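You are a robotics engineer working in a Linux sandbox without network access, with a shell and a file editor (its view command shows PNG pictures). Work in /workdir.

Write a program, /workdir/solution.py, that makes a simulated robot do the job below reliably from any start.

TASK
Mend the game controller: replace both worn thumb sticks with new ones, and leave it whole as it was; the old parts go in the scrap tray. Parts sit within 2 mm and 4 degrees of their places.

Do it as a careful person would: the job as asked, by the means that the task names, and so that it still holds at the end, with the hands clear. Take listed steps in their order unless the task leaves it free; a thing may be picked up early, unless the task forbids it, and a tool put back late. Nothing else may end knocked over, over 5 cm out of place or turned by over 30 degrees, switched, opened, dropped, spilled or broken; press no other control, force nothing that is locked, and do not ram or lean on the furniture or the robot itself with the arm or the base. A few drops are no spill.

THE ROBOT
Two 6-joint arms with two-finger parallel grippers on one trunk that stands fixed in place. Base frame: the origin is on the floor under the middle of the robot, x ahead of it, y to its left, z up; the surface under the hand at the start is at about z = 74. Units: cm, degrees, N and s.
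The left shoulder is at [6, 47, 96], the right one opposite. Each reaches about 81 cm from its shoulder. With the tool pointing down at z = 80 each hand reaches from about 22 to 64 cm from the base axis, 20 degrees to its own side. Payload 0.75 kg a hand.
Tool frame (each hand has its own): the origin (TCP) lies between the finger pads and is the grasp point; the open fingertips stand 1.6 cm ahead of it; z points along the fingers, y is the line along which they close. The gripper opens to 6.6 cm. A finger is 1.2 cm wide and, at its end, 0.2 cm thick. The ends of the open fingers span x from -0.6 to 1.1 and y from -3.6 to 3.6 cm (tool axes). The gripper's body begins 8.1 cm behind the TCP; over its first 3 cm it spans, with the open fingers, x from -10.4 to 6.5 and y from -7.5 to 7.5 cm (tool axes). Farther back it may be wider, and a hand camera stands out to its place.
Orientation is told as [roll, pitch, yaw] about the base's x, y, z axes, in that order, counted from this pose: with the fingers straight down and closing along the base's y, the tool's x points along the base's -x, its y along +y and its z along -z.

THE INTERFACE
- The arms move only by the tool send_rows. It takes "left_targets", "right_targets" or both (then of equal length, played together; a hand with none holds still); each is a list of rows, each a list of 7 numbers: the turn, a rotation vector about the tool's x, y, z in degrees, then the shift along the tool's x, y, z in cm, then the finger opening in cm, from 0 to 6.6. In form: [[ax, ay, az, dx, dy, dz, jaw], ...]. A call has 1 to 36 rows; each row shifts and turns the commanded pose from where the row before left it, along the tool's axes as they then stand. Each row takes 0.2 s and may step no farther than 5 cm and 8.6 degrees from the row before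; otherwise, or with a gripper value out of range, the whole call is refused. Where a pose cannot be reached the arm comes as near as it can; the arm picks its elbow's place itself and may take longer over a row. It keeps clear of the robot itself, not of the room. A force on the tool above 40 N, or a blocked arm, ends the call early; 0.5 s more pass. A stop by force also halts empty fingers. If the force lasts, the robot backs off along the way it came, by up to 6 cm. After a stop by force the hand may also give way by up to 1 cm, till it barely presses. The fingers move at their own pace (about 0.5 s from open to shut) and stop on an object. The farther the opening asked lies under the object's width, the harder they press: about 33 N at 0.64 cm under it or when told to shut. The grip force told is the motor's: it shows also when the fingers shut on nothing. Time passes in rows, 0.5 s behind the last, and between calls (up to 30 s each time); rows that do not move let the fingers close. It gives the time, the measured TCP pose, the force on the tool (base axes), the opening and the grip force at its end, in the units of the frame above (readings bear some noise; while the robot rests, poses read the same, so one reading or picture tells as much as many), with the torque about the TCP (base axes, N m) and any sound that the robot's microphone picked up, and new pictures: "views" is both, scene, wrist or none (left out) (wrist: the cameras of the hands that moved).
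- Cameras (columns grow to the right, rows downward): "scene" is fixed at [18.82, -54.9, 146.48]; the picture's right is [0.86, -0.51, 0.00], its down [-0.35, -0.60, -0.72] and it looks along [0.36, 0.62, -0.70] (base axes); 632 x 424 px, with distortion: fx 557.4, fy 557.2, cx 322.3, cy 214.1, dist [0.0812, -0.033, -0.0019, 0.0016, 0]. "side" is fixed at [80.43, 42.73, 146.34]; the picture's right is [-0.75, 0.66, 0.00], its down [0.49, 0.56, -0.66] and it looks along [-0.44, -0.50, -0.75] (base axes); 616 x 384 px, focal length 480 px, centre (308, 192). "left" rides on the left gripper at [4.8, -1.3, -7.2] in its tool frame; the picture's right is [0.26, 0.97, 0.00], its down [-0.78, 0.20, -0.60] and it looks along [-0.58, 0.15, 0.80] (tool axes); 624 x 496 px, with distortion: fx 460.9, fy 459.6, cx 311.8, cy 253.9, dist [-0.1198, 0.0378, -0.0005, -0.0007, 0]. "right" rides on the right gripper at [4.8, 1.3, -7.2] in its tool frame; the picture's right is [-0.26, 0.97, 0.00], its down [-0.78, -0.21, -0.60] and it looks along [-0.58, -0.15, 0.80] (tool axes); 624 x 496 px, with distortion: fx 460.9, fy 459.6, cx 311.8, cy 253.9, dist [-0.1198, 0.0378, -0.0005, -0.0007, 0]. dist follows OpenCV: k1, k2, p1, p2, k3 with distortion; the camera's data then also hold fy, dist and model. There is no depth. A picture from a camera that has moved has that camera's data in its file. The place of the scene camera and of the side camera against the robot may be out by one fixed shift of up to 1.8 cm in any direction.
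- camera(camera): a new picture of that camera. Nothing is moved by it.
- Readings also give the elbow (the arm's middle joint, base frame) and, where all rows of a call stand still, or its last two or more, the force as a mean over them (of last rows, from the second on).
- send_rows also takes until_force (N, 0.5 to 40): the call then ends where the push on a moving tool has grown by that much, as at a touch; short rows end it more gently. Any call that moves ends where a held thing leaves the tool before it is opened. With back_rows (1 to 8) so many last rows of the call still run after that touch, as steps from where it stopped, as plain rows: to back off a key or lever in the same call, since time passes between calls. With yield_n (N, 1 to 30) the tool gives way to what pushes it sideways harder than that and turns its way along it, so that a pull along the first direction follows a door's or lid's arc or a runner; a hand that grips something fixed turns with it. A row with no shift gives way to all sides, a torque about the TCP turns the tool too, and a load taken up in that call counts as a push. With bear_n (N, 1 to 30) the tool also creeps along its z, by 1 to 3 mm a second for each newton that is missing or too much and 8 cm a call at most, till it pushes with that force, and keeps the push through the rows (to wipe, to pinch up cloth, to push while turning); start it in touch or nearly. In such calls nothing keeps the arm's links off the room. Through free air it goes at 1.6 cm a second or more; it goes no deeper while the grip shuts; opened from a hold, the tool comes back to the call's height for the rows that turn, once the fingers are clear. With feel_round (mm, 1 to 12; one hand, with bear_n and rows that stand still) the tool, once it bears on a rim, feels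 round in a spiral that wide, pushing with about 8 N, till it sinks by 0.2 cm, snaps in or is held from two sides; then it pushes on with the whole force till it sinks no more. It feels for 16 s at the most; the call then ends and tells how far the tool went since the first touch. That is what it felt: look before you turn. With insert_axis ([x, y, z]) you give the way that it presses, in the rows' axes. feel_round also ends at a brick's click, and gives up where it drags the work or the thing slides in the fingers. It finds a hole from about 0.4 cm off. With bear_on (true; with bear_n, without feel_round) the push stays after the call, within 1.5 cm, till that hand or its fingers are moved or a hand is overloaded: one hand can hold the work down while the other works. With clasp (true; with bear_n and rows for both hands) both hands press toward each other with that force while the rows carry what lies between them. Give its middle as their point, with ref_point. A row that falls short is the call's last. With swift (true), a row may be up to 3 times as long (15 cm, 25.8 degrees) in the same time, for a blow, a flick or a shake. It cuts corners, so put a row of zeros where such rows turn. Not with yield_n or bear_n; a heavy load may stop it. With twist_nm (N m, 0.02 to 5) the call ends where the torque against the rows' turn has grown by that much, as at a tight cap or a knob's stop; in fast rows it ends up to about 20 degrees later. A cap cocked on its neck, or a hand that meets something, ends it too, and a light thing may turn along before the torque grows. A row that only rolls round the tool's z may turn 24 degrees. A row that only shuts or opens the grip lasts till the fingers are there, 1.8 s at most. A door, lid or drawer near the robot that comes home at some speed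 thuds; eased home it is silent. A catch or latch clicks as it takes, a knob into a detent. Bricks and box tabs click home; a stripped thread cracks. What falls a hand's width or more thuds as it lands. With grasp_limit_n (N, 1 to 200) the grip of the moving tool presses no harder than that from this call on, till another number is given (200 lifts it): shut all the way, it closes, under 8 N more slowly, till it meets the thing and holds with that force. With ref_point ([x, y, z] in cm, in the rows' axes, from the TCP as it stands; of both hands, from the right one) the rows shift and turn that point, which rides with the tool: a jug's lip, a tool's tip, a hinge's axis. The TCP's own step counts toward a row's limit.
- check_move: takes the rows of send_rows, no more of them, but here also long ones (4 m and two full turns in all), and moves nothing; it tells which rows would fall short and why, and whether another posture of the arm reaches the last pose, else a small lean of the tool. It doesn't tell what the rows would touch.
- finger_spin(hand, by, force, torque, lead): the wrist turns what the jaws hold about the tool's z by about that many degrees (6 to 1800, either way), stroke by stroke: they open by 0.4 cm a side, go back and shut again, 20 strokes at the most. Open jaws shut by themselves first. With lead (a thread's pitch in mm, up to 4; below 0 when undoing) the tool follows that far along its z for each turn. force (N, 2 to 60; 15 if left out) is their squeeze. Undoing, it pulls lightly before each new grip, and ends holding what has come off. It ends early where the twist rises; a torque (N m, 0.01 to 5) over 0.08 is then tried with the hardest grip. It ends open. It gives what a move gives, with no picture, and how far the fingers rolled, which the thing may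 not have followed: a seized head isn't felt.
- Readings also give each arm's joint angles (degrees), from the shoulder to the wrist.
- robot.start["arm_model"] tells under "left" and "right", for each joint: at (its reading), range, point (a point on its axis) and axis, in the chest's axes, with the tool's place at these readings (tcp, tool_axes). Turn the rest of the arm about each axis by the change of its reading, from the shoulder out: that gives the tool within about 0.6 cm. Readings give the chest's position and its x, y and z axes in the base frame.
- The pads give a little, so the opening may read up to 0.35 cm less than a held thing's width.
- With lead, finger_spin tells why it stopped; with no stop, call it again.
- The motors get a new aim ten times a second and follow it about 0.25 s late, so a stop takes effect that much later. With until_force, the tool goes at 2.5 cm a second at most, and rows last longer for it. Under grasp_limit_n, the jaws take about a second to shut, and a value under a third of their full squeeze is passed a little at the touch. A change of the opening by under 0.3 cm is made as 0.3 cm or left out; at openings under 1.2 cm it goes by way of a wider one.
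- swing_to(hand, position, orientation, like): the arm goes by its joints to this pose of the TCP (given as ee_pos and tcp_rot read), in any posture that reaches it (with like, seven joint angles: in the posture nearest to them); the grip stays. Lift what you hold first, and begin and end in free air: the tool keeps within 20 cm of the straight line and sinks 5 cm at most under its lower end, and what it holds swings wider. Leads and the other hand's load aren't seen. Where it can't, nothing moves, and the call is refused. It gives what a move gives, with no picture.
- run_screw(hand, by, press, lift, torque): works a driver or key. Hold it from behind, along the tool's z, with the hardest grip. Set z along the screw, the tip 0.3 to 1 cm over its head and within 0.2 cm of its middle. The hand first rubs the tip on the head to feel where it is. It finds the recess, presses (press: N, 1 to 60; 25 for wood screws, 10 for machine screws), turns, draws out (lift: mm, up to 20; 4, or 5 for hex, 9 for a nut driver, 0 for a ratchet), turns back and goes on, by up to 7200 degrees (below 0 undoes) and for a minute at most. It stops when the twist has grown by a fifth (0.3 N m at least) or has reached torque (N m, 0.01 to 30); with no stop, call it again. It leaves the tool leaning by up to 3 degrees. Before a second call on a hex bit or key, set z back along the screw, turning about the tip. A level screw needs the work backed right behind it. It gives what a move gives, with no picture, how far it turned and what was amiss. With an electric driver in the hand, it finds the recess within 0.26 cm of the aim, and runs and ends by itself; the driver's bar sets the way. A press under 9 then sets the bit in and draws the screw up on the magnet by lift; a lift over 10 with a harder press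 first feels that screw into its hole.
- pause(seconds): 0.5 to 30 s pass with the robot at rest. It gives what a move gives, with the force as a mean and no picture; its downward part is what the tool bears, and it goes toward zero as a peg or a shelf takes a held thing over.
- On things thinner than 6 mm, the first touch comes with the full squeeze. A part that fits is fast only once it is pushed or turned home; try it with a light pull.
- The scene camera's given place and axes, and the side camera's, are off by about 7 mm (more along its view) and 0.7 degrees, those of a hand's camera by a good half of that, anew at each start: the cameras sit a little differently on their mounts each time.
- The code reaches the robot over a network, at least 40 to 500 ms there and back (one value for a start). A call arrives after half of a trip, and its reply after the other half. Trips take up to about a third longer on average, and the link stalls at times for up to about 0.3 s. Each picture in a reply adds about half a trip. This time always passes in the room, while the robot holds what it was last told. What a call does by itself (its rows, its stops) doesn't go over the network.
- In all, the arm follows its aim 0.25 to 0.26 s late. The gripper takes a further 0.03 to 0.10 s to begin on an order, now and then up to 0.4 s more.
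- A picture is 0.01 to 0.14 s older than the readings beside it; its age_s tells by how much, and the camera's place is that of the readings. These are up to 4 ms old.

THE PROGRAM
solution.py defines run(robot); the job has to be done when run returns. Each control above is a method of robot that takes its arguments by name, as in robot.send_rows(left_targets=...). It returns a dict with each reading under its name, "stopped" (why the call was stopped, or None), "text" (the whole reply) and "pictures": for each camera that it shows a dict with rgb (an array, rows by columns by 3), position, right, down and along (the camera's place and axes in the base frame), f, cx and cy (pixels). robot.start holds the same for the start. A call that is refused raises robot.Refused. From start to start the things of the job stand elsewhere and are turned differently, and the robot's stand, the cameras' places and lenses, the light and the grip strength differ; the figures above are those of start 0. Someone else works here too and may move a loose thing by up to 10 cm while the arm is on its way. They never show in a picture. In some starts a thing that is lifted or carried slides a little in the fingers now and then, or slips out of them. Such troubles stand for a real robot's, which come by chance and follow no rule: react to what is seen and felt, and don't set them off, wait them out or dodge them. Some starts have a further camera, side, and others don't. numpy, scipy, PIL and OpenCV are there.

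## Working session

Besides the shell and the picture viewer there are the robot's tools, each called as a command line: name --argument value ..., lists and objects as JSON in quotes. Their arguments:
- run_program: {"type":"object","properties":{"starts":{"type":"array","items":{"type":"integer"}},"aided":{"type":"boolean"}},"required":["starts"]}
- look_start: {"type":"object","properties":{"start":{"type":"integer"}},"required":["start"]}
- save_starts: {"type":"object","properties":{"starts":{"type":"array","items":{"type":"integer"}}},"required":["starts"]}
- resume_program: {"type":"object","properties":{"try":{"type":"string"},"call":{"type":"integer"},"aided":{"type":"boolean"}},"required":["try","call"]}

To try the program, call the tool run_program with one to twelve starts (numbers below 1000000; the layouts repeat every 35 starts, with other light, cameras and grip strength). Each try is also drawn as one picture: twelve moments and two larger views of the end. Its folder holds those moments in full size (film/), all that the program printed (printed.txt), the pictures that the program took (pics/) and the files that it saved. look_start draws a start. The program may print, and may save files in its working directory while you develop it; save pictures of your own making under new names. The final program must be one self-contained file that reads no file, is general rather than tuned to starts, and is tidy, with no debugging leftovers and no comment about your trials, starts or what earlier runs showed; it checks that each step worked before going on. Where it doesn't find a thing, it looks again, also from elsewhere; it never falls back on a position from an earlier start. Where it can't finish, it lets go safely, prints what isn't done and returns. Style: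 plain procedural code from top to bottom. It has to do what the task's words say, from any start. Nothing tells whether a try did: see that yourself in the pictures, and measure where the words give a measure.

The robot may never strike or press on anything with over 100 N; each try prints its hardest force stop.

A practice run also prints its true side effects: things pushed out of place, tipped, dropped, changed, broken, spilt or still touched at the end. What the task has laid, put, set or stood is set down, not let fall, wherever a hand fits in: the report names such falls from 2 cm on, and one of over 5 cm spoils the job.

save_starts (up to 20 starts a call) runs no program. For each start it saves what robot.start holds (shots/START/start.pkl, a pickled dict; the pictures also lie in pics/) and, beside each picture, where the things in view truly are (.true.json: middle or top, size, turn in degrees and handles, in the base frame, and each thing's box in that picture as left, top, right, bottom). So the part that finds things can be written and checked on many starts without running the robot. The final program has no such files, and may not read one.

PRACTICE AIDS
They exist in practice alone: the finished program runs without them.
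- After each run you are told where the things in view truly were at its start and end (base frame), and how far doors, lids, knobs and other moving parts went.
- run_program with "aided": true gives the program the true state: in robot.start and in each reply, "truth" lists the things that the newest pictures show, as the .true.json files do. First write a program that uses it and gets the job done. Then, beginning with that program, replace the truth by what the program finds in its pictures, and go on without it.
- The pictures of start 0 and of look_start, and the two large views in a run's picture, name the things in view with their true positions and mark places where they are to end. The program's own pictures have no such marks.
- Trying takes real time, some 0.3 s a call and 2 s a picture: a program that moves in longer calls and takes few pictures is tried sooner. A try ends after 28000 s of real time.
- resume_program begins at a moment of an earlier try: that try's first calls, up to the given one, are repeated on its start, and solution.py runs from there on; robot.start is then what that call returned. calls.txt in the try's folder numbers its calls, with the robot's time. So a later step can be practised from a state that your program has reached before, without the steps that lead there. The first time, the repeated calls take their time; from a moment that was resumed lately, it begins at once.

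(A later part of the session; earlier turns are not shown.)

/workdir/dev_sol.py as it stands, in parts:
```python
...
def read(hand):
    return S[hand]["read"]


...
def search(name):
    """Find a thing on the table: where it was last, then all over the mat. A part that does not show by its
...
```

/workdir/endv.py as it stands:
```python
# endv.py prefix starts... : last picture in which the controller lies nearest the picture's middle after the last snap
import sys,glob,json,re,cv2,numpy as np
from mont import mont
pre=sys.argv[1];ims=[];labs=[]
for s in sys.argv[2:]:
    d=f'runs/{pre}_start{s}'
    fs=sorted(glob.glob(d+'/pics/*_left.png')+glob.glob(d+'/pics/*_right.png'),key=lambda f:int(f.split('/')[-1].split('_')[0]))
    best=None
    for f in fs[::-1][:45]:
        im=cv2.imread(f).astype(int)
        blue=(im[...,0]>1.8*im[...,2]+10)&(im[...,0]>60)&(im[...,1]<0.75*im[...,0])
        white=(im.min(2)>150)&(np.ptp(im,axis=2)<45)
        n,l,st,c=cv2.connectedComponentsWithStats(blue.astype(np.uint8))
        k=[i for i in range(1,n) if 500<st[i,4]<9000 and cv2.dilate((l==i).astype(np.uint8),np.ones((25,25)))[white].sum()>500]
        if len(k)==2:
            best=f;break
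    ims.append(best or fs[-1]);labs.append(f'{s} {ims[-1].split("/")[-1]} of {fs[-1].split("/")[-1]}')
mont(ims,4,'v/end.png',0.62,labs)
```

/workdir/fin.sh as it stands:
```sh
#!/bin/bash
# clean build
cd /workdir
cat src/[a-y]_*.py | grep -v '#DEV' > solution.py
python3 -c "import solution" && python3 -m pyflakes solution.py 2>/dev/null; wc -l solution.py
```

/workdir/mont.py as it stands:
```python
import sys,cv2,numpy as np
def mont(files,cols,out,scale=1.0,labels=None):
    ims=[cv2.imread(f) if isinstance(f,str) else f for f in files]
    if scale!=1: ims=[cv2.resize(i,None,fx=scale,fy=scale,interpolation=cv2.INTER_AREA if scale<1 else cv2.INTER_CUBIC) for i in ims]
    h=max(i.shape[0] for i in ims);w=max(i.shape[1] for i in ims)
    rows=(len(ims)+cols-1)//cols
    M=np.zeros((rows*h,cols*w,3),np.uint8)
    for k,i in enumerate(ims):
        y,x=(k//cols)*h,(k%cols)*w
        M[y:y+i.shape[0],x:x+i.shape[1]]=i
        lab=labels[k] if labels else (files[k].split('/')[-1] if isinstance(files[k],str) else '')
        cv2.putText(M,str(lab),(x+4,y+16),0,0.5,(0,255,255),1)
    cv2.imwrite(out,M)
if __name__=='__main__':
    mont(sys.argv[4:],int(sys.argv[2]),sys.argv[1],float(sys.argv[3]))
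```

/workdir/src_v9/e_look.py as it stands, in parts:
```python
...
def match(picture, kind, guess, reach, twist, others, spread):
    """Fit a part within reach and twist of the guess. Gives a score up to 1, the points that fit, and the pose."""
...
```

```bash
cd /workdir; python3 - <<'E'
import glob,re,numpy as np
R=[]
for f in sorted(glob.glob('runs/04[89]*/log.txt')+glob.glob('runs/05[01]*/log.txt')):
    L=open(f).read().split('\n');cur=None
    for i,l in enumerate(L):
        m=re.match(r'FIT (\w+)',l)
        if m: cur=m.group(1);seq=[];R.append((f[5:17],cur,seq))
        if 'DOWN' in l or 'HOME' in l: cur=None
        if cur in('plate','retainer') and 'see#' in l and (' l '+cur) in l:
            m=re.search(cur+r' (.*?)\(.*hand in it \((.*?)\| (\S+) (\S+) yaw (\S+)\)',l)
            seq.append((m.group(1).strip(),*map(float,m.group(3,4,5))))
for f,n,seq in R:
    if n!='new' and len(seq)>3:
        a=np.array([s[1:] for s in seq[2:]]);d=(a-a[0]+180)%360-180
        print(f,n,[s[0] for s in seq[2:]],np.linalg.norm(d,axis=1).round(1))
E
sed -n 75,102p src/e_look.py
```

```text
048_start130 retainer ['164/171', '162/171', '161/172', '162/172', '162/171', '164/172', '161/172', '162/172'] [0.  0.2 0.3 0.2 0.3 0.2 0.2 0.4]
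048_start130 plate ['237/251', '223/251', '221/251', '225/251', '223/251', '219/251', '222/251'] [0.  0.2 0.2 0.2 0.2 0.2 0.2]
048_start132 retainer ['162/164', '153/166', '159/166', '158/166', '153/165'] [0.  0.8 0.7 0.7 0.6]
048_start132 plate ['230/249', '220/249', '222/249', '224/249', '223/249', '223/249', '223/249', '221/249'] [0.  0.1 0.1 0.2 0.1 0.  0.1 0.1]
048_start133 retainer ['164/173', '155/174', '165/174', '160/174'] [0.  0.1 0.2 0.2]
048_start133 plate ['227/251', '223/250', '225/250', '222/250', '219/250', '223/250'] [0.  0.4 0.5 0.5 0.5 0.5]
048_start134 retainer ['145/166', '153/167', '159/167', '162/167', '162/167', '159/167', '160/167'] [0.  1.1 1.8 1.7 1.6 1.6 1.7]
048_start134 plate ['224/250', '222/249', '226/250', '226/250', '226/250', '225/250', '224/250', '225/250'] [0.  0.4 0.2 0.3 0.3 0.2 0.2 0.2]
048_start135 retainer ['148/163', '147/162', '155/165', '154/164', '154/163', '152/163', '151/163', '154/163'] [0.  0.9 1.1 1.3 1.3 1.  1.2 1.3]
048_start135 plate ['223/242', '213/245', '213/245'] [0.  0.8 0.8]
049_start136 retainer ['142/149', '137/149', '140/149', '140/149'] [0.  0.4 0.4 0.5]
049_start136 plate ['220/234', '207/234', '206/234', '208/234', '204/234', '207/234', '207/234'] [0.  0.3 0.2 0.3 0.2 0.2 0.2]
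049_start137 retainer ['39/157', '45/190', '186/190'] [  0.    0.  101.2]
049_start137 retainer ['157/168', '159/171', '153/171', '159/171', '161/171', '157/170', '159/170', '159/171'] [0.  1.  0.8 1.1 1.2 1.3 1.3 1.2]
049_start137 plate ['227/251', '223/251', '214/249', '221/249', '217/249', '217/249', '215/249', '219/249'] [0.  0.3 0.5 0.5 0.5 0.5 0.5 0.5]
049_start138 retainer ['163/171', '156/170', '165/170', '167/170', '166/170', '164/170', '166/170', '165/170'] [0.  0.3 0.6 0.5 0.5 0.4 0.4 0.5]
049_start138 plate ['232/251', '224/251', '228/251', '229/251', '224/251', '229/251', '225/251', '225/251'] [0.  0.1 0.1 0.1 0.1 0.1 0.1 0.1]
049_start139 retainer ['143/146', '137/145', '140/145', '140/145', '139/145', '138/145'] [0.  0.2 0.2 0.3 0.3 0.4]
049_start139 plate ['206/226', '200/225', '197/225', '202/225', '201/225', '200/225', '200/225', '200/225'] [0.  0.1 0.1 0.1 0.1 0.1 0.1 0.1]
049_start164 retainer ['158/162', '147/161', '152/162', '146/161', '149/161'] [0.  0.9 0.8 1.1 1. ]
049_start164 plate ['230/249', '216/249', '222/249', '226/249', '224/249', '222/249', '220/249', '225/249'] [0.  0.1 0.1 0.1 0.  0.1 0.  0. ]
050_start131 retainer ['144/156', '145/158', '147/158', '145/158', '148/158', '148/158', '147/158', '146/158'] [0.  1.5 1.7 1.6 1.7 1.7 1.6 1.6]
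050_start131 plate ['228/246', '224/246', '215/246', '216/246'] [0.  0.2 0.2 0.2]
051_start200 retainer ['150/166', '151/166', '152/167', '154/167', '155/167'] [0.  0.7 0.8 0.8 0.8]
051_start200 plate ['225/249', '222/249', '216/249', '214/249', '212/249', '214/249', '215/249'] [0.  0.2 0.1 0.2 0.2 0.3 0.3]
051_start201 retainer ['159/162', '154/164', '159/164', '163/165', '158/165'] [0.  1.2 1.3 1.2 1.2]
051_start201 plate ['235/248', '226/248', '227/248', '225/248', '225/248'] [0.  0.2 0.2 0.2 0.2]
051_start202 retainer ['154/160', '145/159', '148/159', '145/159', '142/159', '149/159', '147/159', '147/159'] [0.  0.4 0.1 0.2 0.1 0.2 0.2 0.2]
051_start202 plate ['217/245', '212/246', '216/245', '211/245', '212/245', '211/245', '210/245', '214/245'] [0.  0.2 0.2 0.1 0.1 0.1 0.1 0. ]
051_start203 retainer ['34/139', '34/140', '177/190', '184/190', '180/190', '160/163', '155/162', '181/190'] [0.000e+00 1.000e-01 1.662e+02 1.590e+01 1.520e+01 1.490e+01 1.490e+01
 1.490e+01]
051_start204 retainer ['140/157', '145/159', '156/159', '153/159', '155/159', '157/160', '152/159', '150/159'] [0.  0.9 1.1 1.2 1.  1.1 1.3 1.2]
051_start204 plate ['229/245', '222/245', '219/245', '220/245', '219/245'] [0.  0.1 0.3 0.3 0.3]
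051_start205 retainer ['155/167', '156/168', '156/168', '155/168', '155/168', '154/168', '150/168', '155/168'] [0.  0.8 0.9 0.9 0.8 1.  0.5 0.9]
051_start205 plate ['227/250', '222/249', '221/250', '219/250', '222/249'] [0.  0.2 0.1 0.2 0.2]
051_start206 retainer ['156/159', '149/160', '147/159'] [0.  0.4 0.7]
051_start206 plate ['229/244', '220/244', '212/244'] [0.  0.4 0.4]
051_start207 retainer ['162/164', '151/165', '160/166', '161/165', '162/165', '163/165', '158/165', '160/165'] [0.  1.2 1.2 1.  1.  1.  1.1 1. ]
051_start207 plate ['231/250', '220/250', '221/250', '228/250', '223/250', '221/250', '220/250'] [0.  0.1 0.2 0.1 0.2 0.1 0.1]
051_start208 retainer ['157/164', '153/165', '160/165', '160/165', '160/165', '161/165'] [0.  0.6 0.8 0.7 0.8 0.9]
051_start208 plate ['226/241', '210/238', '216/239', '216/238', '214/238', '213/238', '214/238', '213/238'] [0.  1.4 1.4 1.4 1.4 1.3 1.4 1.4]
051_start209 retainer ['163/165', '159/166', '162/166', '163/166'] [0.  0.5 0.9 0.9]
051_start209 plate ['233/250', '225/250', '223/250', '225/250'] [0.  0.1 0.1 0.1]
051_start210 retainer ['157/165', '153/165', '157/165', '159/165', '159/165', '156/165', '160/165', '156/165'] [0.  0.4 0.5 0.5 0.5 0.5 0.5 0.5]
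051_start210 plate ['229/246', '221/245', '227/246', '226/245', '222/245', '227/245', '224/245'] [0.  0.1 0.1 0.1 0.1 0.1 0.1]
051_start211 retainer ['147/163', '148/163', '154/163', '154/163', '152/163', '153/163', '152/163', '154/163'] [0.  1.1 1.5 1.5 1.5 1.3 1.5 1.5]
051_start211 plate ['214/233', '210/233', '211/233', '209/233'] [0.  0.2 0.1 0.1]
        radius = int(reach * picture["f"] / T[2, 3]) + 1
        T, good, count = fit(picture, T, wireframe(inv(T)[:3, 3], *sides), solids, (), (radius, radius, 2), spread)
    return T, good, count


def match(picture, kind, guess, reach, twist, others, spread):
    """Fit a part within reach and twist of the guess. Gives a score up to 1, the points that fit, and the pose."""
    to_eye = inv(eye_of(picture))
    solids = fingers_in(picture) + [(to_eye @ G, B) for other, G in others for B in SOLID[other]]
    T = to_eye @ scan(picture, kind, guess, reach, twist, others, solids * (reach < 5))[1]
    edges, own = EDGES[kind], KNOB if kind in STICK_COLOURS else ()
    if own and tilt_of(guess) > 18:
        fits = [fit_tilted(picture, T, sides, solids) for sides in ((2.64, 2.39), (2.39, 2.64))]
        edges, own = wireframe(inv(fits[0][0])[:3, 3]), ()  #DEV
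    else:
        fits = [fit(picture, T, edges, solids, own, spread=spread)]
    while kind in LARGE and len(fits) < 3 and fits[-1][1] < 0.8 * fits[-1][2]:
        fits.append(fit(picture, fits[-1][0], edges, solids, own, (16, 12, 8, 5, 3), spread))
    T, good, count = max(fits, key=lambda f: f[1] / max(f[2], 50))
    shown(picture, kind, edges, T, solids, own, fits, reach)  #DEV
    wrong_colour = kind in STICK_COLOURS and is_blue(picture, T) != (kind == "new")
    T = eye_of(picture) @ T
    wrong_side = toppled(T) != toppled(guess) or tilt_of(T) > 140 and patch_of(picture, T).std() > 0.1
    return 0 if wrong_colour or wrong_side else good / max(count, 50), good, T


def best_match(picture, kind, guesses, *search):
    options = [(kind, guess) for guess in guesses]
```

```bash
cd /workdir; ./fin.sh; cp solution.py final_v6.py; cp -r src src_v10; python3 -m pyflakes solution.py 2>&1 | head; python3 -c "import solution"; grep -c DEV solution.py; wc -l solution.py
```

```text
1802 solution.py
python3.13: No module named pyflakes
0
1802 solution.py
```

run_program --starts '[284,285,286,287,288,289,290,291,292,293,294,295]'

```text
start 284: the program ran to its end; ended at 879 s after 437 calls; force stops 0; side effects: none; picture: runs/075_start284/film.png
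truly, at the start (base frame, cm): game controller middle [36.1, 3.0, 75.1], turned -129.0 degrees; new thumb stick middle [50.2, 9.2, 75.3], turned 103.0 degrees; new thumb stick middle [39.1, -11.0, 75.3], turned -33.0 degrees; stick retainer middle [37.7, 1.7, 75.7], turned -129.0 degrees; controller faceplate middle [37.9, 1.5, 76.1], turned -129.0 degrees; worn thumb stick middle [39.1, 3.5, 76.6], turned -129.0 degrees; worn thumb stick middle [36.3, -0.1, 76.6], turned -129.0 degrees; scrap top [43.8, -22.0, 74.4], turned -90.0 degrees; scrap tray middle [43.8, -22.0, 75.4], turned -90.0 degrees; flat battery middle [36.8, 41.0, 75.4], turned -90.0 degrees; phone back shell middle [46.0, 41.0, 75.5], turned -90.0 degrees; large parts rest middle [36.8, 41.0, 74.9], turned -90.0 degrees; controller leaflet middle [65.9, -5.6, 87.3], turned -91.0 degrees; phone frame middle [27.6, 41.0, 75.4], turned -90.0 degrees; cloth tray middle [36.8, -45.0, 75.1], turned -90.0 degrees
truly, at the end (base frame, cm): game controller middle [35.8, 2.1, 75.1], turned -129.0 degrees; new thumb stick middle [36.0, -1.0, 76.6], turned 52.0 degrees; new thumb stick middle [38.9, 2.6, 76.6], turned -129.0 degrees; stick retainer middle [37.4, 0.8, 75.7], turned -129.0 degrees; controller faceplate middle [37.7, 0.6, 76.1], turned -129.0 degrees; worn thumb stick middle [46.1, -18.9, 75.7], turned -89.0 degrees; worn thumb stick middle [41.9, -23.1, 75.7], turned -89.0 degrees; scrap top [43.8, -22.0, 74.4], turned -90.0 degrees; flat battery middle [36.8, 41.0, 75.4], turned -90.0 degrees; cloth tray middle [36.8, -45.0, 75.1], turned -90.0 degrees; phone frame middle [27.6, 41.0, 75.4], turned -90.0 degrees; large parts rest middle [36.8, 41.0, 74.9], turned -90.0 degrees; phone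 back shell middle [46.0, 41.0, 75.5], turned -90.0 degrees; scrap tray middle [43.8, -22.0, 75.4], turned -90.0 degrees; phone leaflet middle [64.7, 61.5, 87.3], turned -90.0 degrees
Both thumb sticks are replaced, and the worn ones are in the scrap tray.

start 285: the program ran to its end; ended at 699 s after 407 calls; force stops 0; side effects: none; picture: runs/075_start285/film.png
truly, at the start (base frame, cm): game controller middle [34.2, 13.2, 75.1], turned -141.0 degrees; new thumb stick middle [54.5, 6.0, 75.3], turned 159.0 degrees; new thumb stick middle [56.2, 16.9, 75.3], turned 22.0 degrees; stick retainer middle [35.5, 11.6, 75.7], turned -141.0 degrees; controller faceplate middle [35.7, 11.3, 76.1], turned -141.0 degrees; worn thumb stick middle [37.3, 13.0, 76.6], turned -141.0 degrees; worn thumb stick middle [33.7, 10.1, 76.6], turned -141.0 degrees; scrap top [45.6, -6.2, 74.4], turned -157.0 degrees; phone frame middle [32.6, 46.0, 75.4], turned -90.0 degrees; flat battery middle [41.8, 46.0, 75.4], turned -90.0 degrees; scrap tray middle [45.6, -6.2, 75.4], turned -157.0 degrees; large parts rest middle [41.8, 46.0, 74.9], turned -90.0 degrees; phone back shell middle [51.0, 46.0, 75.5], turned -90.0 degrees
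truly, at the end (base frame, cm): game controller middle [34.4, 12.1, 75.1], turned -141.0 degrees; new thumb stick middle [37.5, 12.0, 76.6], turned -140.0 degrees; new thumb stick middle [34.0, 9.1, 76.6], turned 40.0 degrees; stick retainer middle [35.7, 10.5, 75.7], turned -140.0 degrees; controller faceplate middle [35.9, 10.3, 76.1], turned -141.0 degrees; worn thumb stick middle [43.7, -5.3, 75.7], turned -108.0 degrees; worn thumb stick middle [47.0, -3.3, 75.7], turned -67.0 degrees; scrap top [45.6, -6.2, 74.4], turned -157.0 degrees; cloth tray middle [41.8, -40.0, 75.1], turned -90.0 degrees; phone frame middle [32.6, 46.0, 75.4], turned -90.0 degrees; flat battery middle [41.8, 46.0, 75.4], turned -90.0 degrees; large parts rest middle [41.8, 46.0, 74.9], turned -90.0 degrees; phone back shell middle [51.0, 46.0, 75.5], turned -90.0 degrees; scrap tray middle [45.6, -6.2, 75.4], turned -157.0 degrees
Both thumb sticks are replaced, and the worn ones are in the scrap tray.

start 286: the program ran to its end; ended at 593 s after 351 calls; force stops 0; side effects: none; picture: runs/075_start286/film.png
truly, at the start (base frame, cm): game controller middle [38.5, 15.3, 75.1], turned -35.0 degrees; new thumb stick middle [46.1, 30.7, 75.3], turned -22.0 degrees; new thumb stick middle [29.7, 37.2, 75.3], turned -138.0 degrees; stick retainer middle [39.7, 17.0, 75.7], turned -35.0 degrees; controller faceplate middle [39.9, 17.2, 76.1], turned -35.0 degrees; worn thumb stick middle [37.8, 18.3, 76.6], turned -35.0 degrees; worn thumb stick middle [41.6, 15.6, 76.6], turned -35.0 degrees; scrap top [43.8, -7.0, 74.4], turned -90.0 degrees; scrap tray middle [43.8, -7.0, 75.4], turned -90.0 degrees; flat battery middle [36.8, 56.0, 75.4], turned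 -90.0 degrees; cloth tray middle [36.8, -30.0, 75.1], turned -90.0 degrees; phone back shell middle [46.0, 56.0, 75.5], turned -90.0 degrees; large parts rest middle [36.8, 56.0, 74.9], turned -90.0 degrees; phone frame middle [27.6, 56.0, 75.4], turned -90.0 degrees; controller leaflet middle [68.1, 11.6, 87.3], turned -81.0 degrees
truly, at the end (base frame, cm): game controller middle [38.1, 15.4, 75.1], turned -37.0 degrees; new thumb stick middle [41.2, 15.7, 76.6], turned 143.0 degrees; new thumb stick middle [37.6, 18.5, 76.6], turned -37.0 degrees; stick retainer middle [39.4, 17.1, 75.7], turned -36.0 degrees; controller faceplate middle [39.6, 17.4, 76.1], turned -37.0 degrees; worn thumb stick middle [45.9, -9.6, 75.7], turned -135.0 degrees; worn thumb stick middle [41.4, -5.0, 75.7], turned -135.0 degrees; scrap top [43.9, -7.2, 74.4], turned -90.0 degrees; cloth tray middle [36.8, -30.0, 75.1], turned -90.0 degrees; flat battery middle [36.8, 56.0, 75.4], turned -90.0 degrees; phone frame middle [27.6, 56.0, 75.4], turned -90.0 degrees; large parts rest middle [36.8, 56.0, 74.9], turned -90.0 degrees; phone back shell middle [46.0, 56.0, 75.5], turned -90.0 degrees; scrap tray middle [43.9, -7.2, 75.4], turned -90.0 degrees
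Both thumb sticks are replaced, and the worn ones are in the scrap tray.

start 287: the program ran to its end; ended at 705 s after 395 calls; force stops 0; side effects: none; picture: runs/075_start287/film.png
truly, at the start (base frame, cm): game controller middle [43.8, 13.4, 75.1], turned -95.0 degrees; new thumb stick middle [55.5, 34.1, 75.3], turned 63.0 degrees; new thumb stick middle [49.0, 27.2, 75.3], turned 47.0 degrees; controller faceplate middle [46.2, 13.2, 76.1], turned -95.0 degrees; worn thumb stick middle [46.1, 15.5, 76.6], turned -95.0 degrees; worn thumb stick middle [45.7, 11.0, 76.6], turned -95.0 degrees; scrap top [53.8, -17.0, 74.4], turned -90.0 degrees; scrap tray middle [53.8, -17.0, 75.4], turned -90.0 degrees; phone frame middle [37.6, 46.0, 75.4], turned -90.0 degrees; flat battery middle [46.8, 46.0, 75.4], turned -90.0 degrees; large parts rest middle [46.8, 46.0, 74.9], turned -90.0 degrees; phone back shell middle [56.0, 46.0, 75.5], turned -90.0 degrees
truly, at the end (base frame, cm): game controller middle [44.2, 13.6, 75.1], turned -97.0 degrees; new thumb stick middle [46.5, 15.7, 76.6], turned 83.0 degrees; new thumb stick middle [46.0, 11.1, 76.6], turned 84.0 degrees; controller faceplate middle [46.6, 13.3, 76.1], turned -97.0 degrees; worn thumb stick middle [56.0, -19.1, 75.7], turned -180.0 degrees; worn thumb stick middle [51.6, -14.3, 75.7], turned -91.0 degrees; scrap top [53.8, -17.0, 74.4], turned -90.0 degrees; phone frame middle [37.6, 46.0, 75.4], turned -90.0 degrees; cloth tray middle [46.8, -40.0, 75.1], turned -90.0 degrees; flat battery middle [46.8, 46.0, 75.4], turned -90.0 degrees; large parts rest middle [46.8, 46.0, 74.9], turned -90.0 degrees; phone back shell middle [56.0, 46.0, 75.5], turned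 -90.0 degrees; scrap tray middle [53.8, -17.0, 75.4], turned -90.0 degrees
Both thumb sticks are replaced, and the worn ones are in the scrap tray.

start 288: the program ran to its end; ended at 800 s after 431 calls; force stops 0; side effects: none; picture: runs/075_start288/film.png
truly, at the start (base frame, cm): game controller middle [35.2, -8.8, 75.1], turned -101.0 degrees; new thumb stick middle [44.9, 24.3, 75.3], turned -42.0 degrees; new thumb stick middle [44.5, 17.4, 75.3], turned -122.0 degrees; stick retainer middle [37.2, -9.2, 75.7], turned -101.0 degrees; controller faceplate middle [37.5, -9.3, 76.1], turned -101.0 degrees; worn thumb stick middle [37.7, -7.0, 76.6], turned -101.0 degrees; worn thumb stick middle [36.8, -11.5, 76.6], turned -101.0 degrees; scrap top [43.8, -27.0, 74.4], turned -90.0 degrees; scrap tray middle [43.8, -27.0, 75.4], turned -90.0 degrees; cloth tray middle [36.8, -50.0, 75.1], turned -90.0 degrees; controller leaflet middle [62.8, 7.4, 87.3], turned -87.0 degrees; phone frame middle [27.6, 36.0, 75.4], turned -90.0 degrees
truly, at the end (base frame, cm): game controller middle [34.5, -9.0, 75.1], turned -102.0 degrees; new thumb stick middle [37.0, -7.1, 76.6], turned -101.0 degrees; new thumb stick middle [36.1, -11.6, 76.6], turned -102.0 degrees; stick retainer middle [36.5, -9.4, 75.7], turned -101.0 degrees; controller faceplate middle [36.8, -9.5, 76.1], turned -102.0 degrees; worn thumb stick middle [42.1, -28.6, 75.7], turned -1.0 degrees; worn thumb stick middle [46.9, -24.4, 75.7], turned -180.0 degrees; scrap top [43.8, -27.0, 74.4], turned -90.0 degrees; flat battery middle [36.8, 36.0, 75.4], turned -90.0 degrees; phone frame middle [27.6, 36.0, 75.4], turned -90.0 degrees; large parts rest middle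 [36.8, 36.0, 74.9], turned -90.0 degrees; phone back shell middle [46.0, 36.0, 75.5], turned -90.0 degrees; scrap tray middle [43.8, -27.0, 75.4], turned -90.0 degrees; cloth tray middle [36.8, -50.0, 75.1], turned -90.0 degrees; phone leaflet middle [64.7, 56.5, 87.3], turned -90.0 degrees; controller leaflet middle [62.8, 7.4, 87.3], turned -87.0 degrees
Trouble: the new 2 is turned otherwise than it seemed.
Trouble: the new 2 is turned otherwise than it seemed.
Both thumb sticks are replaced, and the worn ones are in the scrap tray.

start 289: the program ran to its end; ended at 1145 s after 682 calls; force stops 0; side effects: none; picture: runs/075_start289/film.png
truly, at the start (base frame, cm): game controller middle [40.3, 6.4, 75.1], turned -89.0 degrees; new thumb stick middle [50.7, 21.3, 75.3], turned -167.0 degrees; new thumb stick middle [37.3, 26.2, 75.3], turned -28.0 degrees; stick retainer middle [42.4, 6.5, 75.7], turned -89.0 degrees; controller faceplate middle [42.7, 6.5, 76.1], turned -89.0 degrees; worn thumb stick middle [42.3, 8.8, 76.6], turned -89.0 degrees; worn thumb stick middle [42.4, 4.2, 76.6], turned -89.0 degrees; scrap top [53.8, -12.0, 74.4], turned -90.0 degrees; flat battery middle [46.8, 51.0, 75.4], turned -90.0 degrees; phone frame middle [37.6, 51.0, 75.4], turned -90.0 degrees; scrap tray middle [53.8, -12.0, 75.4], turned -90.0 degrees; large parts rest middle [46.8, 51.0, 74.9], turned -90.0 degrees; phone back shell middle [56.0, 51.0, 75.5], turned -90.0 degrees; cloth tray middle [46.8, -35.0, 75.1], turned -90.0 degrees
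truly, at the end (base frame, cm): game controller middle [40.1, 7.3, 75.1], turned -103.0 degrees; new thumb stick middle [42.6, 9.1, 76.6], turned -102.0 degrees; new thumb stick middle [41.6, 4.6, 76.6], turned 77.0 degrees; stick retainer middle [42.1, 6.8, 75.7], turned -102.0 degrees; controller faceplate middle [42.4, 6.8, 76.1], turned -103.0 degrees; worn thumb stick middle [56.1, -13.8, 75.7], turned 180.0 degrees; worn thumb stick middle [51.9, -9.4, 75.7], turned -45.0 degrees; scrap top [53.8, -12.0, 74.4], turned -90.0 degrees; phone frame middle [37.6, 51.0, 75.4], turned -90.0 degrees; cloth tray middle [46.8, -35.0, 75.1], turned -90.0 degrees; flat battery middle [46.8, 51.0, 75.4], turned -90.0 degrees; large parts rest middle [46.8, 51.0, 74.9], turned -90.0 degrees; phone back shell middle [56.0, 51.0, 75.5], turned -90.0 degrees; scrap tray middle [53.8, -12.0, 75.4], turned -90.0 degrees
Trouble: the worn 2 does not come loose.
Trouble: the worn 2 does not come loose.
Trouble: a part lies loose in the controller.
Trouble: a part lies loose in the controller.
Both thumb sticks are replaced, and the worn ones are in the scrap tray.

start 290: the program ran to its end; ended at 708 s after 402 calls; force stops 0; side effects: none; picture: runs/075_start290/film.png
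truly, at the start (base frame, cm): game controller middle [40.3, 5.6, 75.1], turned -55.0 degrees; new thumb stick middle [42.9, 24.3, 75.3], turned 153.0 degrees; new thumb stick middle [35.3, 19.7, 75.3], turned 4.0 degrees; stick retainer middle [42.1, 6.9, 75.7], turned -55.0 degrees; controller faceplate middle [42.3, 7.0, 76.1], turned -55.0 degrees; worn thumb stick middle [40.7, 8.7, 76.6], turned -55.0 degrees; worn thumb stick middle [43.4, 5.0, 76.6], turned -55.0 degrees; scrap top [43.8, -12.0, 74.4], turned -90.0 degrees; controller leaflet middle [65.8, 14.2, 87.3], turned -89.0 degrees; scrap tray middle [43.8, -12.0, 75.4], turned -90.0 degrees; phone back shell middle [46.0, 51.0, 75.5], turned -90.0 degrees; flat battery middle [36.8, 51.0, 75.4], turned -90.0 degrees; large parts rest middle [36.8, 51.0, 74.9], turned -90.0 degrees; phone frame middle [27.6, 51.0, 75.4], turned -90.0 degrees; cloth tray middle [36.8, -35.0, 75.1], turned -90.0 degrees
truly, at the end (base frame, cm): game controller middle [40.0, 5.0, 75.1], turned -57.0 degrees; new thumb stick middle [43.0, 4.2, 76.6], turned -57.0 degrees; new thumb stick middle [40.5, 8.1, 76.6], turned 123.0 degrees; stick retainer middle [41.8, 6.1, 75.7], turned -56.0 degrees; controller faceplate middle [42.0, 6.3, 76.1], turned -57.0 degrees; worn thumb stick middle [41.8, -9.8, 75.7], turned 135.0 degrees; worn thumb stick middle [46.2, -14.0, 75.7], turned -135.0 degrees; scrap top [43.8, -12.0, 74.4], turned -90.0 degrees; cloth tray middle [36.8, -35.0, 75.1], turned -90.0 degrees; flat battery middle [36.8, 51.0, 75.4], turned -90.0 degrees; phone frame middle [27.6, 51.0, 75.4], turned -90.0 degrees; large parts rest middle [36.8, 51.0, 74.9], turned -90.0 degrees; phone back shell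 middle [46.0, 51.0, 75.5], turned -90.0 degrees; scrap tray middle [43.8, -12.0, 75.4], turned -90.0 degrees; controller leaflet middle [65.8, 14.2, 87.3], turned -89.0 degrees
Both thumb sticks are replaced, and the worn ones are in the scrap tray.

start 291: the program ran to its end; ended at 977 s after 516 calls; force stops 0; side effects: none; picture: runs/075_start291/film.png
truly, at the start (base frame, cm): game controller middle [35.9, -4.7, 75.1], turned -100.0 degrees; new thumb stick middle [45.1, 15.2, 75.3], turned -111.0 degrees; new thumb stick middle [51.1, -5.4, 75.3], turned -36.0 degrees; stick retainer middle [37.9, -5.0, 75.7], turned -100.0 degrees; controller faceplate middle [38.2, -5.1, 76.1], turned -100.0 degrees; worn thumb stick middle [38.3, -2.8, 76.6], turned -100.0 degrees; worn thumb stick middle [37.5, -7.3, 76.6], turned -100.0 degrees; scrap top [43.8, -22.0, 74.4], turned -90.0 degrees; scrap tray middle [43.8, -22.0, 75.4], turned -90.0 degrees; cloth tray middle [36.8, -45.0, 75.1], turned -90.0 degrees; controller leaflet middle [66.8, -6.4, 87.3], turned -95.0 degrees; flat battery middle [36.8, 41.0, 75.4], turned -90.0 degrees; phone frame middle [27.6, 41.0, 75.4], turned -90.0 degrees; large parts rest middle [36.8, 41.0, 74.9], turned -90.0 degrees; phone back shell middle [46.0, 41.0, 75.5], turned -90.0 degrees
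truly, at the end (base frame, cm): game controller middle [35.3, -4.8, 75.1], turned -101.0 degrees; new thumb stick middle [37.8, -2.9, 76.6], turned -101.0 degrees; new thumb stick middle [36.9, -7.4, 76.6], turned -101.0 degrees; stick retainer middle [37.3, -5.2, 75.7], turned -100.0 degrees; controller faceplate middle [37.6, -5.2, 76.1], turned -101.0 degrees; worn thumb stick middle [46.1, -24.1, 75.7], turned -135.0 degrees; worn thumb stick middle [41.6, -19.9, 75.7], turned -179.0 degrees; scrap top [43.8, -22.0, 74.4], turned -90.0 degrees; flat battery middle [36.8, 41.0, 75.4], turned -90.0 degrees; phone frame middle [27.6, 41.0, 75.4], turned -90.0 degrees; large parts rest middle [36.8, 41.0, 74.9], turned -90.0 degrees; cloth tray middle [36.8, -45.0, 75.1], turned -90.0 degrees; phone back shell middle [46.0, 41.0, 75.5], turned -90.0 degrees; scrap tray middle [43.8, -22.0, 75.4], turned -90.0 degrees; phone leaflet middle [64.7, 61.5, 87.3], turned -90.0 degrees
Trouble: the plate slipped out of the fingers.
Both thumb sticks are replaced, and the worn ones are in the scrap tray.

start 292: the program ran to its end; ended at 863 s after 398 calls; force stops 0; side effects: none; picture: runs/075_start292/film.png
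truly, at the start (base frame, cm): game controller middle [38.2, 17.8, 75.1], turned -72.0 degrees; new thumb stick middle [53.4, 21.1, 75.3], turned -146.0 degrees; new thumb stick middle [59.1, 20.5, 75.3], turned 42.0 degrees; controller faceplate middle [40.5, 18.6, 76.1], turned -72.0 degrees; worn thumb stick middle [39.5, 20.7, 76.6], turned -72.0 degrees; worn thumb stick middle [40.9, 16.3, 76.6], turned -72.0 degrees; scrap top [51.1, -2.9, 74.4], turned 83.0 degrees; flat battery middle [46.8, 51.0, 75.4], turned -90.0 degrees; phone frame middle [37.6, 51.0, 75.4], turned -90.0 degrees; large parts rest middle [46.8, 51.0, 74.9], turned -90.0 degrees; phone back shell middle [56.0, 51.0, 75.5], turned -90.0 degrees; scrap tray middle [51.1, -2.9, 75.4], turned 83.0 degrees
truly, at the end (base frame, cm): game controller middle [38.7, 18.7, 75.1], turned -73.0 degrees; new thumb stick middle [40.0, 21.5, 76.6], turned -72.0 degrees; new thumb stick middle [41.4, 17.1, 76.6], turned 107.0 degrees; stick retainer middle [40.7, 19.3, 75.7], turned -72.0 degrees; controller faceplate middle [41.0, 19.4, 76.1], turned -73.0 degrees; worn thumb stick middle [53.6, -1.0, 75.7], turned -98.0 degrees; worn thumb stick middle [49.4, -1.0, 75.7], turned -97.0 degrees; scrap top [51.1, -2.9, 74.4], turned 83.0 degrees; cloth tray middle [46.8, -35.0, 75.1], turned -90.0 degrees; phone frame middle [37.6, 51.0, 75.4], turned -90.0 degrees; flat battery middle [46.8, 51.0, 75.4], turned -90.0 degrees; large parts rest middle [46.8, 51.0, 74.9], turned -90.0 degrees; phone back shell middle [56.0, 51.0, 75.5], turned -90.0 degrees
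Trouble: the new 2 is not where it was.
Both thumb sticks are replaced, and the worn ones are in the scrap tray.

start 293: the program ran to its end; ended at 830 s after 467 calls; force stops 0; side effects: none; picture: runs/075_start293/film.png
truly, at the start (base frame, cm): game controller middle [52.1, 23.2, 75.1], turned -16.0 degrees; new thumb stick middle [41.1, 5.3, 75.3], turned -42.0 degrees; new thumb stick middle [51.6, 7.2, 75.3], turned 138.0 degrees; stick retainer middle [52.7, 25.3, 75.7], turned -16.0 degrees; controller faceplate middle [52.8, 25.6, 76.1], turned -16.0 degrees; worn thumb stick middle [50.5, 25.9, 76.6], turned -16.0 degrees; worn thumb stick middle [54.9, 24.6, 76.6], turned -16.0 degrees; scrap top [53.8, -12.0, 74.4], turned -90.0 degrees; scrap tray middle [53.8, -12.0, 75.4], turned -90.0 degrees; phone frame middle [37.6, 51.0, 75.4], turned -90.0 degrees; cloth tray middle [46.8, -35.0, 75.1], turned -90.0 degrees; flat battery middle [46.8, 51.0, 75.4], turned -90.0 degrees; large parts rest middle [46.8, 51.0, 74.9], turned -90.0 degrees
truly, at the end (base frame, cm): game controller middle [52.1, 22.5, 75.1], turned -16.0 degrees; new thumb stick middle [54.9, 23.8, 76.6], turned 164.0 degrees; new thumb stick middle [50.5, 25.1, 76.6], turned -16.0 degrees; stick retainer middle [52.7, 24.5, 75.7], turned -16.0 degrees; controller faceplate middle [52.8, 24.8, 76.1], turned -16.0 degrees; worn thumb stick middle [54.3, -14.9, 75.7], turned -136.0 degrees; worn thumb stick middle [51.1, -8.2, 75.7], turned -91.0 degrees; scrap top [53.8, -12.0, 74.4], turned -90.0 degrees; cloth tray middle [46.8, -35.0, 75.1], turned -90.0 degrees; phone frame middle [37.6, 51.0, 75.4], turned -90.0 degrees; flat battery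 middle [46.8, 51.0, 75.4], turned -90.0 degrees; large parts rest middle [46.8, 51.0, 74.9], turned -90.0 degrees; phone back shell middle [56.0, 51.0, 75.5], turned -90.0 degrees; scrap tray middle [53.8, -12.0, 75.4], turned -90.0 degrees
Trouble: the new 1 is not where it was.
Trouble: the right hand does not get to its part.
Both thumb sticks are replaced, and the worn ones are in the scrap tray.

start 294: the program ran to its end; ended at 734 s after 429 calls; force stops 0; side effects: none; picture: runs/075_start294/film.png
truly, at the start (base frame, cm): game controller middle [48.5, 15.0, 75.1], turned -61.0 degrees; new thumb stick middle [56.5, 27.7, 75.3], turned 156.0 degrees; new thumb stick middle [57.7, 32.8, 75.3], turned -177.0 degrees; stick retainer middle [50.4, 16.0, 75.7], turned -61.0 degrees; controller faceplate middle [50.6, 16.1, 76.1], turned -61.0 degrees; worn thumb stick middle [49.2, 18.0, 76.6], turned -61.0 degrees; worn thumb stick middle [51.5, 14.0, 76.6], turned -61.0 degrees; scrap top [58.8, -12.0, 74.4], turned -90.0 degrees; phone frame middle [42.6, 51.0, 75.4], turned -90.0 degrees; flat battery middle [51.8, 51.0, 75.4], turned -90.0 degrees; scrap tray middle [58.8, -12.0, 75.4], turned -90.0 degrees; large parts rest middle [51.8, 51.0, 74.9], turned -90.0 degrees; phone back shell middle [61.0, 51.0, 75.5], turned -90.0 degrees; cloth tray middle [51.8, -35.0, 75.1], turned -90.0 degrees
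truly, at the end (base frame, cm): game controller middle [48.8, 14.4, 75.1], turned -58.0 degrees; new thumb stick middle [49.3, 17.5, 76.6], turned 122.0 degrees; new thumb stick middle [51.8, 13.6, 76.6], turned -58.0 degrees; stick retainer middle [50.6, 15.5, 75.7], turned -58.0 degrees; controller faceplate middle [50.8, 15.7, 76.1], turned -58.0 degrees; worn thumb stick middle [56.3, -13.5, 75.7], turned -135.0 degrees; worn thumb stick middle [60.8, -9.5, 75.7], turned -135.0 degrees; scrap top [58.8, -12.0, 74.4], turned -90.0 degrees; cloth tray middle [51.8, -35.0, 75.1], turned -90.0 degrees; phone frame middle [42.6, 51.0, 75.4], turned -90.0 degrees; flat battery middle [51.8, 51.0, 75.4], turned -90.0 degrees; large parts rest middle [51.8, 51.0, 74.9], turned -90.0 degrees; phone back shell middle [61.0, 51.0, 75.5], turned -90.0 degrees; scrap tray middle [58.8, -12.0, 75.4], turned -90.0 degrees
Both thumb sticks are replaced, and the worn ones are in the scrap tray.

start 295: the program ran to its end; ended at 1129 s after 489 calls; force stops 0; side effects: none; picture: runs/075_start295/film.png
truly, at the start (base frame, cm): game controller middle [35.0, 3.3, 75.1], turned -27.0 degrees; new thumb stick middle [42.0, 27.2, 75.3], turned -32.0 degrees; new thumb stick middle [41.2, -10.5, 75.3], turned 172.0 degrees; stick retainer middle [36.0, 5.2, 75.7], turned -27.0 degrees; controller faceplate middle [36.1, 5.5, 76.1], turned -27.0 degrees; worn thumb stick middle [33.9, 6.2, 76.6], turned -27.0 degrees; worn thumb stick middle [38.0, 4.1, 76.6], turned -27.0 degrees; scrap top [43.8, -22.0, 74.4], turned -90.0 degrees; flat battery middle [36.8, 41.0, 75.4], turned -90.0 degrees; large parts rest middle [36.8, 41.0, 74.9], turned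 -90.0 degrees; phone back shell middle [46.0, 41.0, 75.5], turned -90.0 degrees; controller leaflet middle [64.0, -1.8, 87.3], turned -87.0 degrees; phone frame middle [27.6, 41.0, 75.4], turned -90.0 degrees; scrap tray middle [43.8, -22.0, 75.4], turned -90.0 degrees
truly, at the end (base frame, cm): game controller middle [34.7, 3.9, 75.1], turned -27.0 degrees; new thumb stick middle [37.7, 4.7, 76.6], turned 154.0 degrees; new thumb stick middle [33.6, 6.8, 76.6], turned -26.0 degrees; stick retainer middle [35.7, 5.7, 75.7], turned -25.0 degrees; controller faceplate middle [35.8, 6.0, 76.1], turned -26.0 degrees; worn thumb stick middle [46.5, -23.9, 75.7], turned -136.0 degrees; worn thumb stick middle [41.9, -19.6, 75.7], turned 180.0 degrees; scrap top [43.8, -22.0, 74.4], turned -90.0 degrees; flat battery middle [36.8, 41.0, 75.4], turned -90.0 degrees; phone frame middle [27.6, 41.0, 75.4], turned -90.0 degrees; large parts rest middle [36.8, 41.0, 74.9], turned -90.0 degrees; cloth tray middle [36.8, -45.0, 75.1], turned -90.0 degrees; phone back shell middle [46.0, 41.0, 75.5], turned -90.0 degrees; scrap tray middle [43.8, -22.0, 75.4], turned -90.0 degrees; phone leaflet middle [64.7, 61.5, 87.3], turned -90.0 degrees
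Trouble: the handle was not gripped.
Trouble: the left hand does not get to its part.
Trouble: the left hand does not get to its part.
Trouble: the controller slipped out of the fingers.
Both thumb sticks are replaced, and the worn ones are in the scrap tray.
```

```bash
cd /workdir; python3 endv.py 075 284 285 286 287 288 289 290 291 292 293 294 295; ls runs/075_start289; grep -n -i "click\|heard\|thud\|snap\|pop" runs/075_start289/calls.txt | cut -c1-200 | head -40; head -5 runs/075_start289/calls.txt | cut -c1-200
```

```text
calls.txt
film
film.png
pics
printed.txt
solution.py
1 0.2 s camera
2 0.7 s camera
3 6.2 s send_rows
4 11.7 s send_rows
5 11.7 s camera
```

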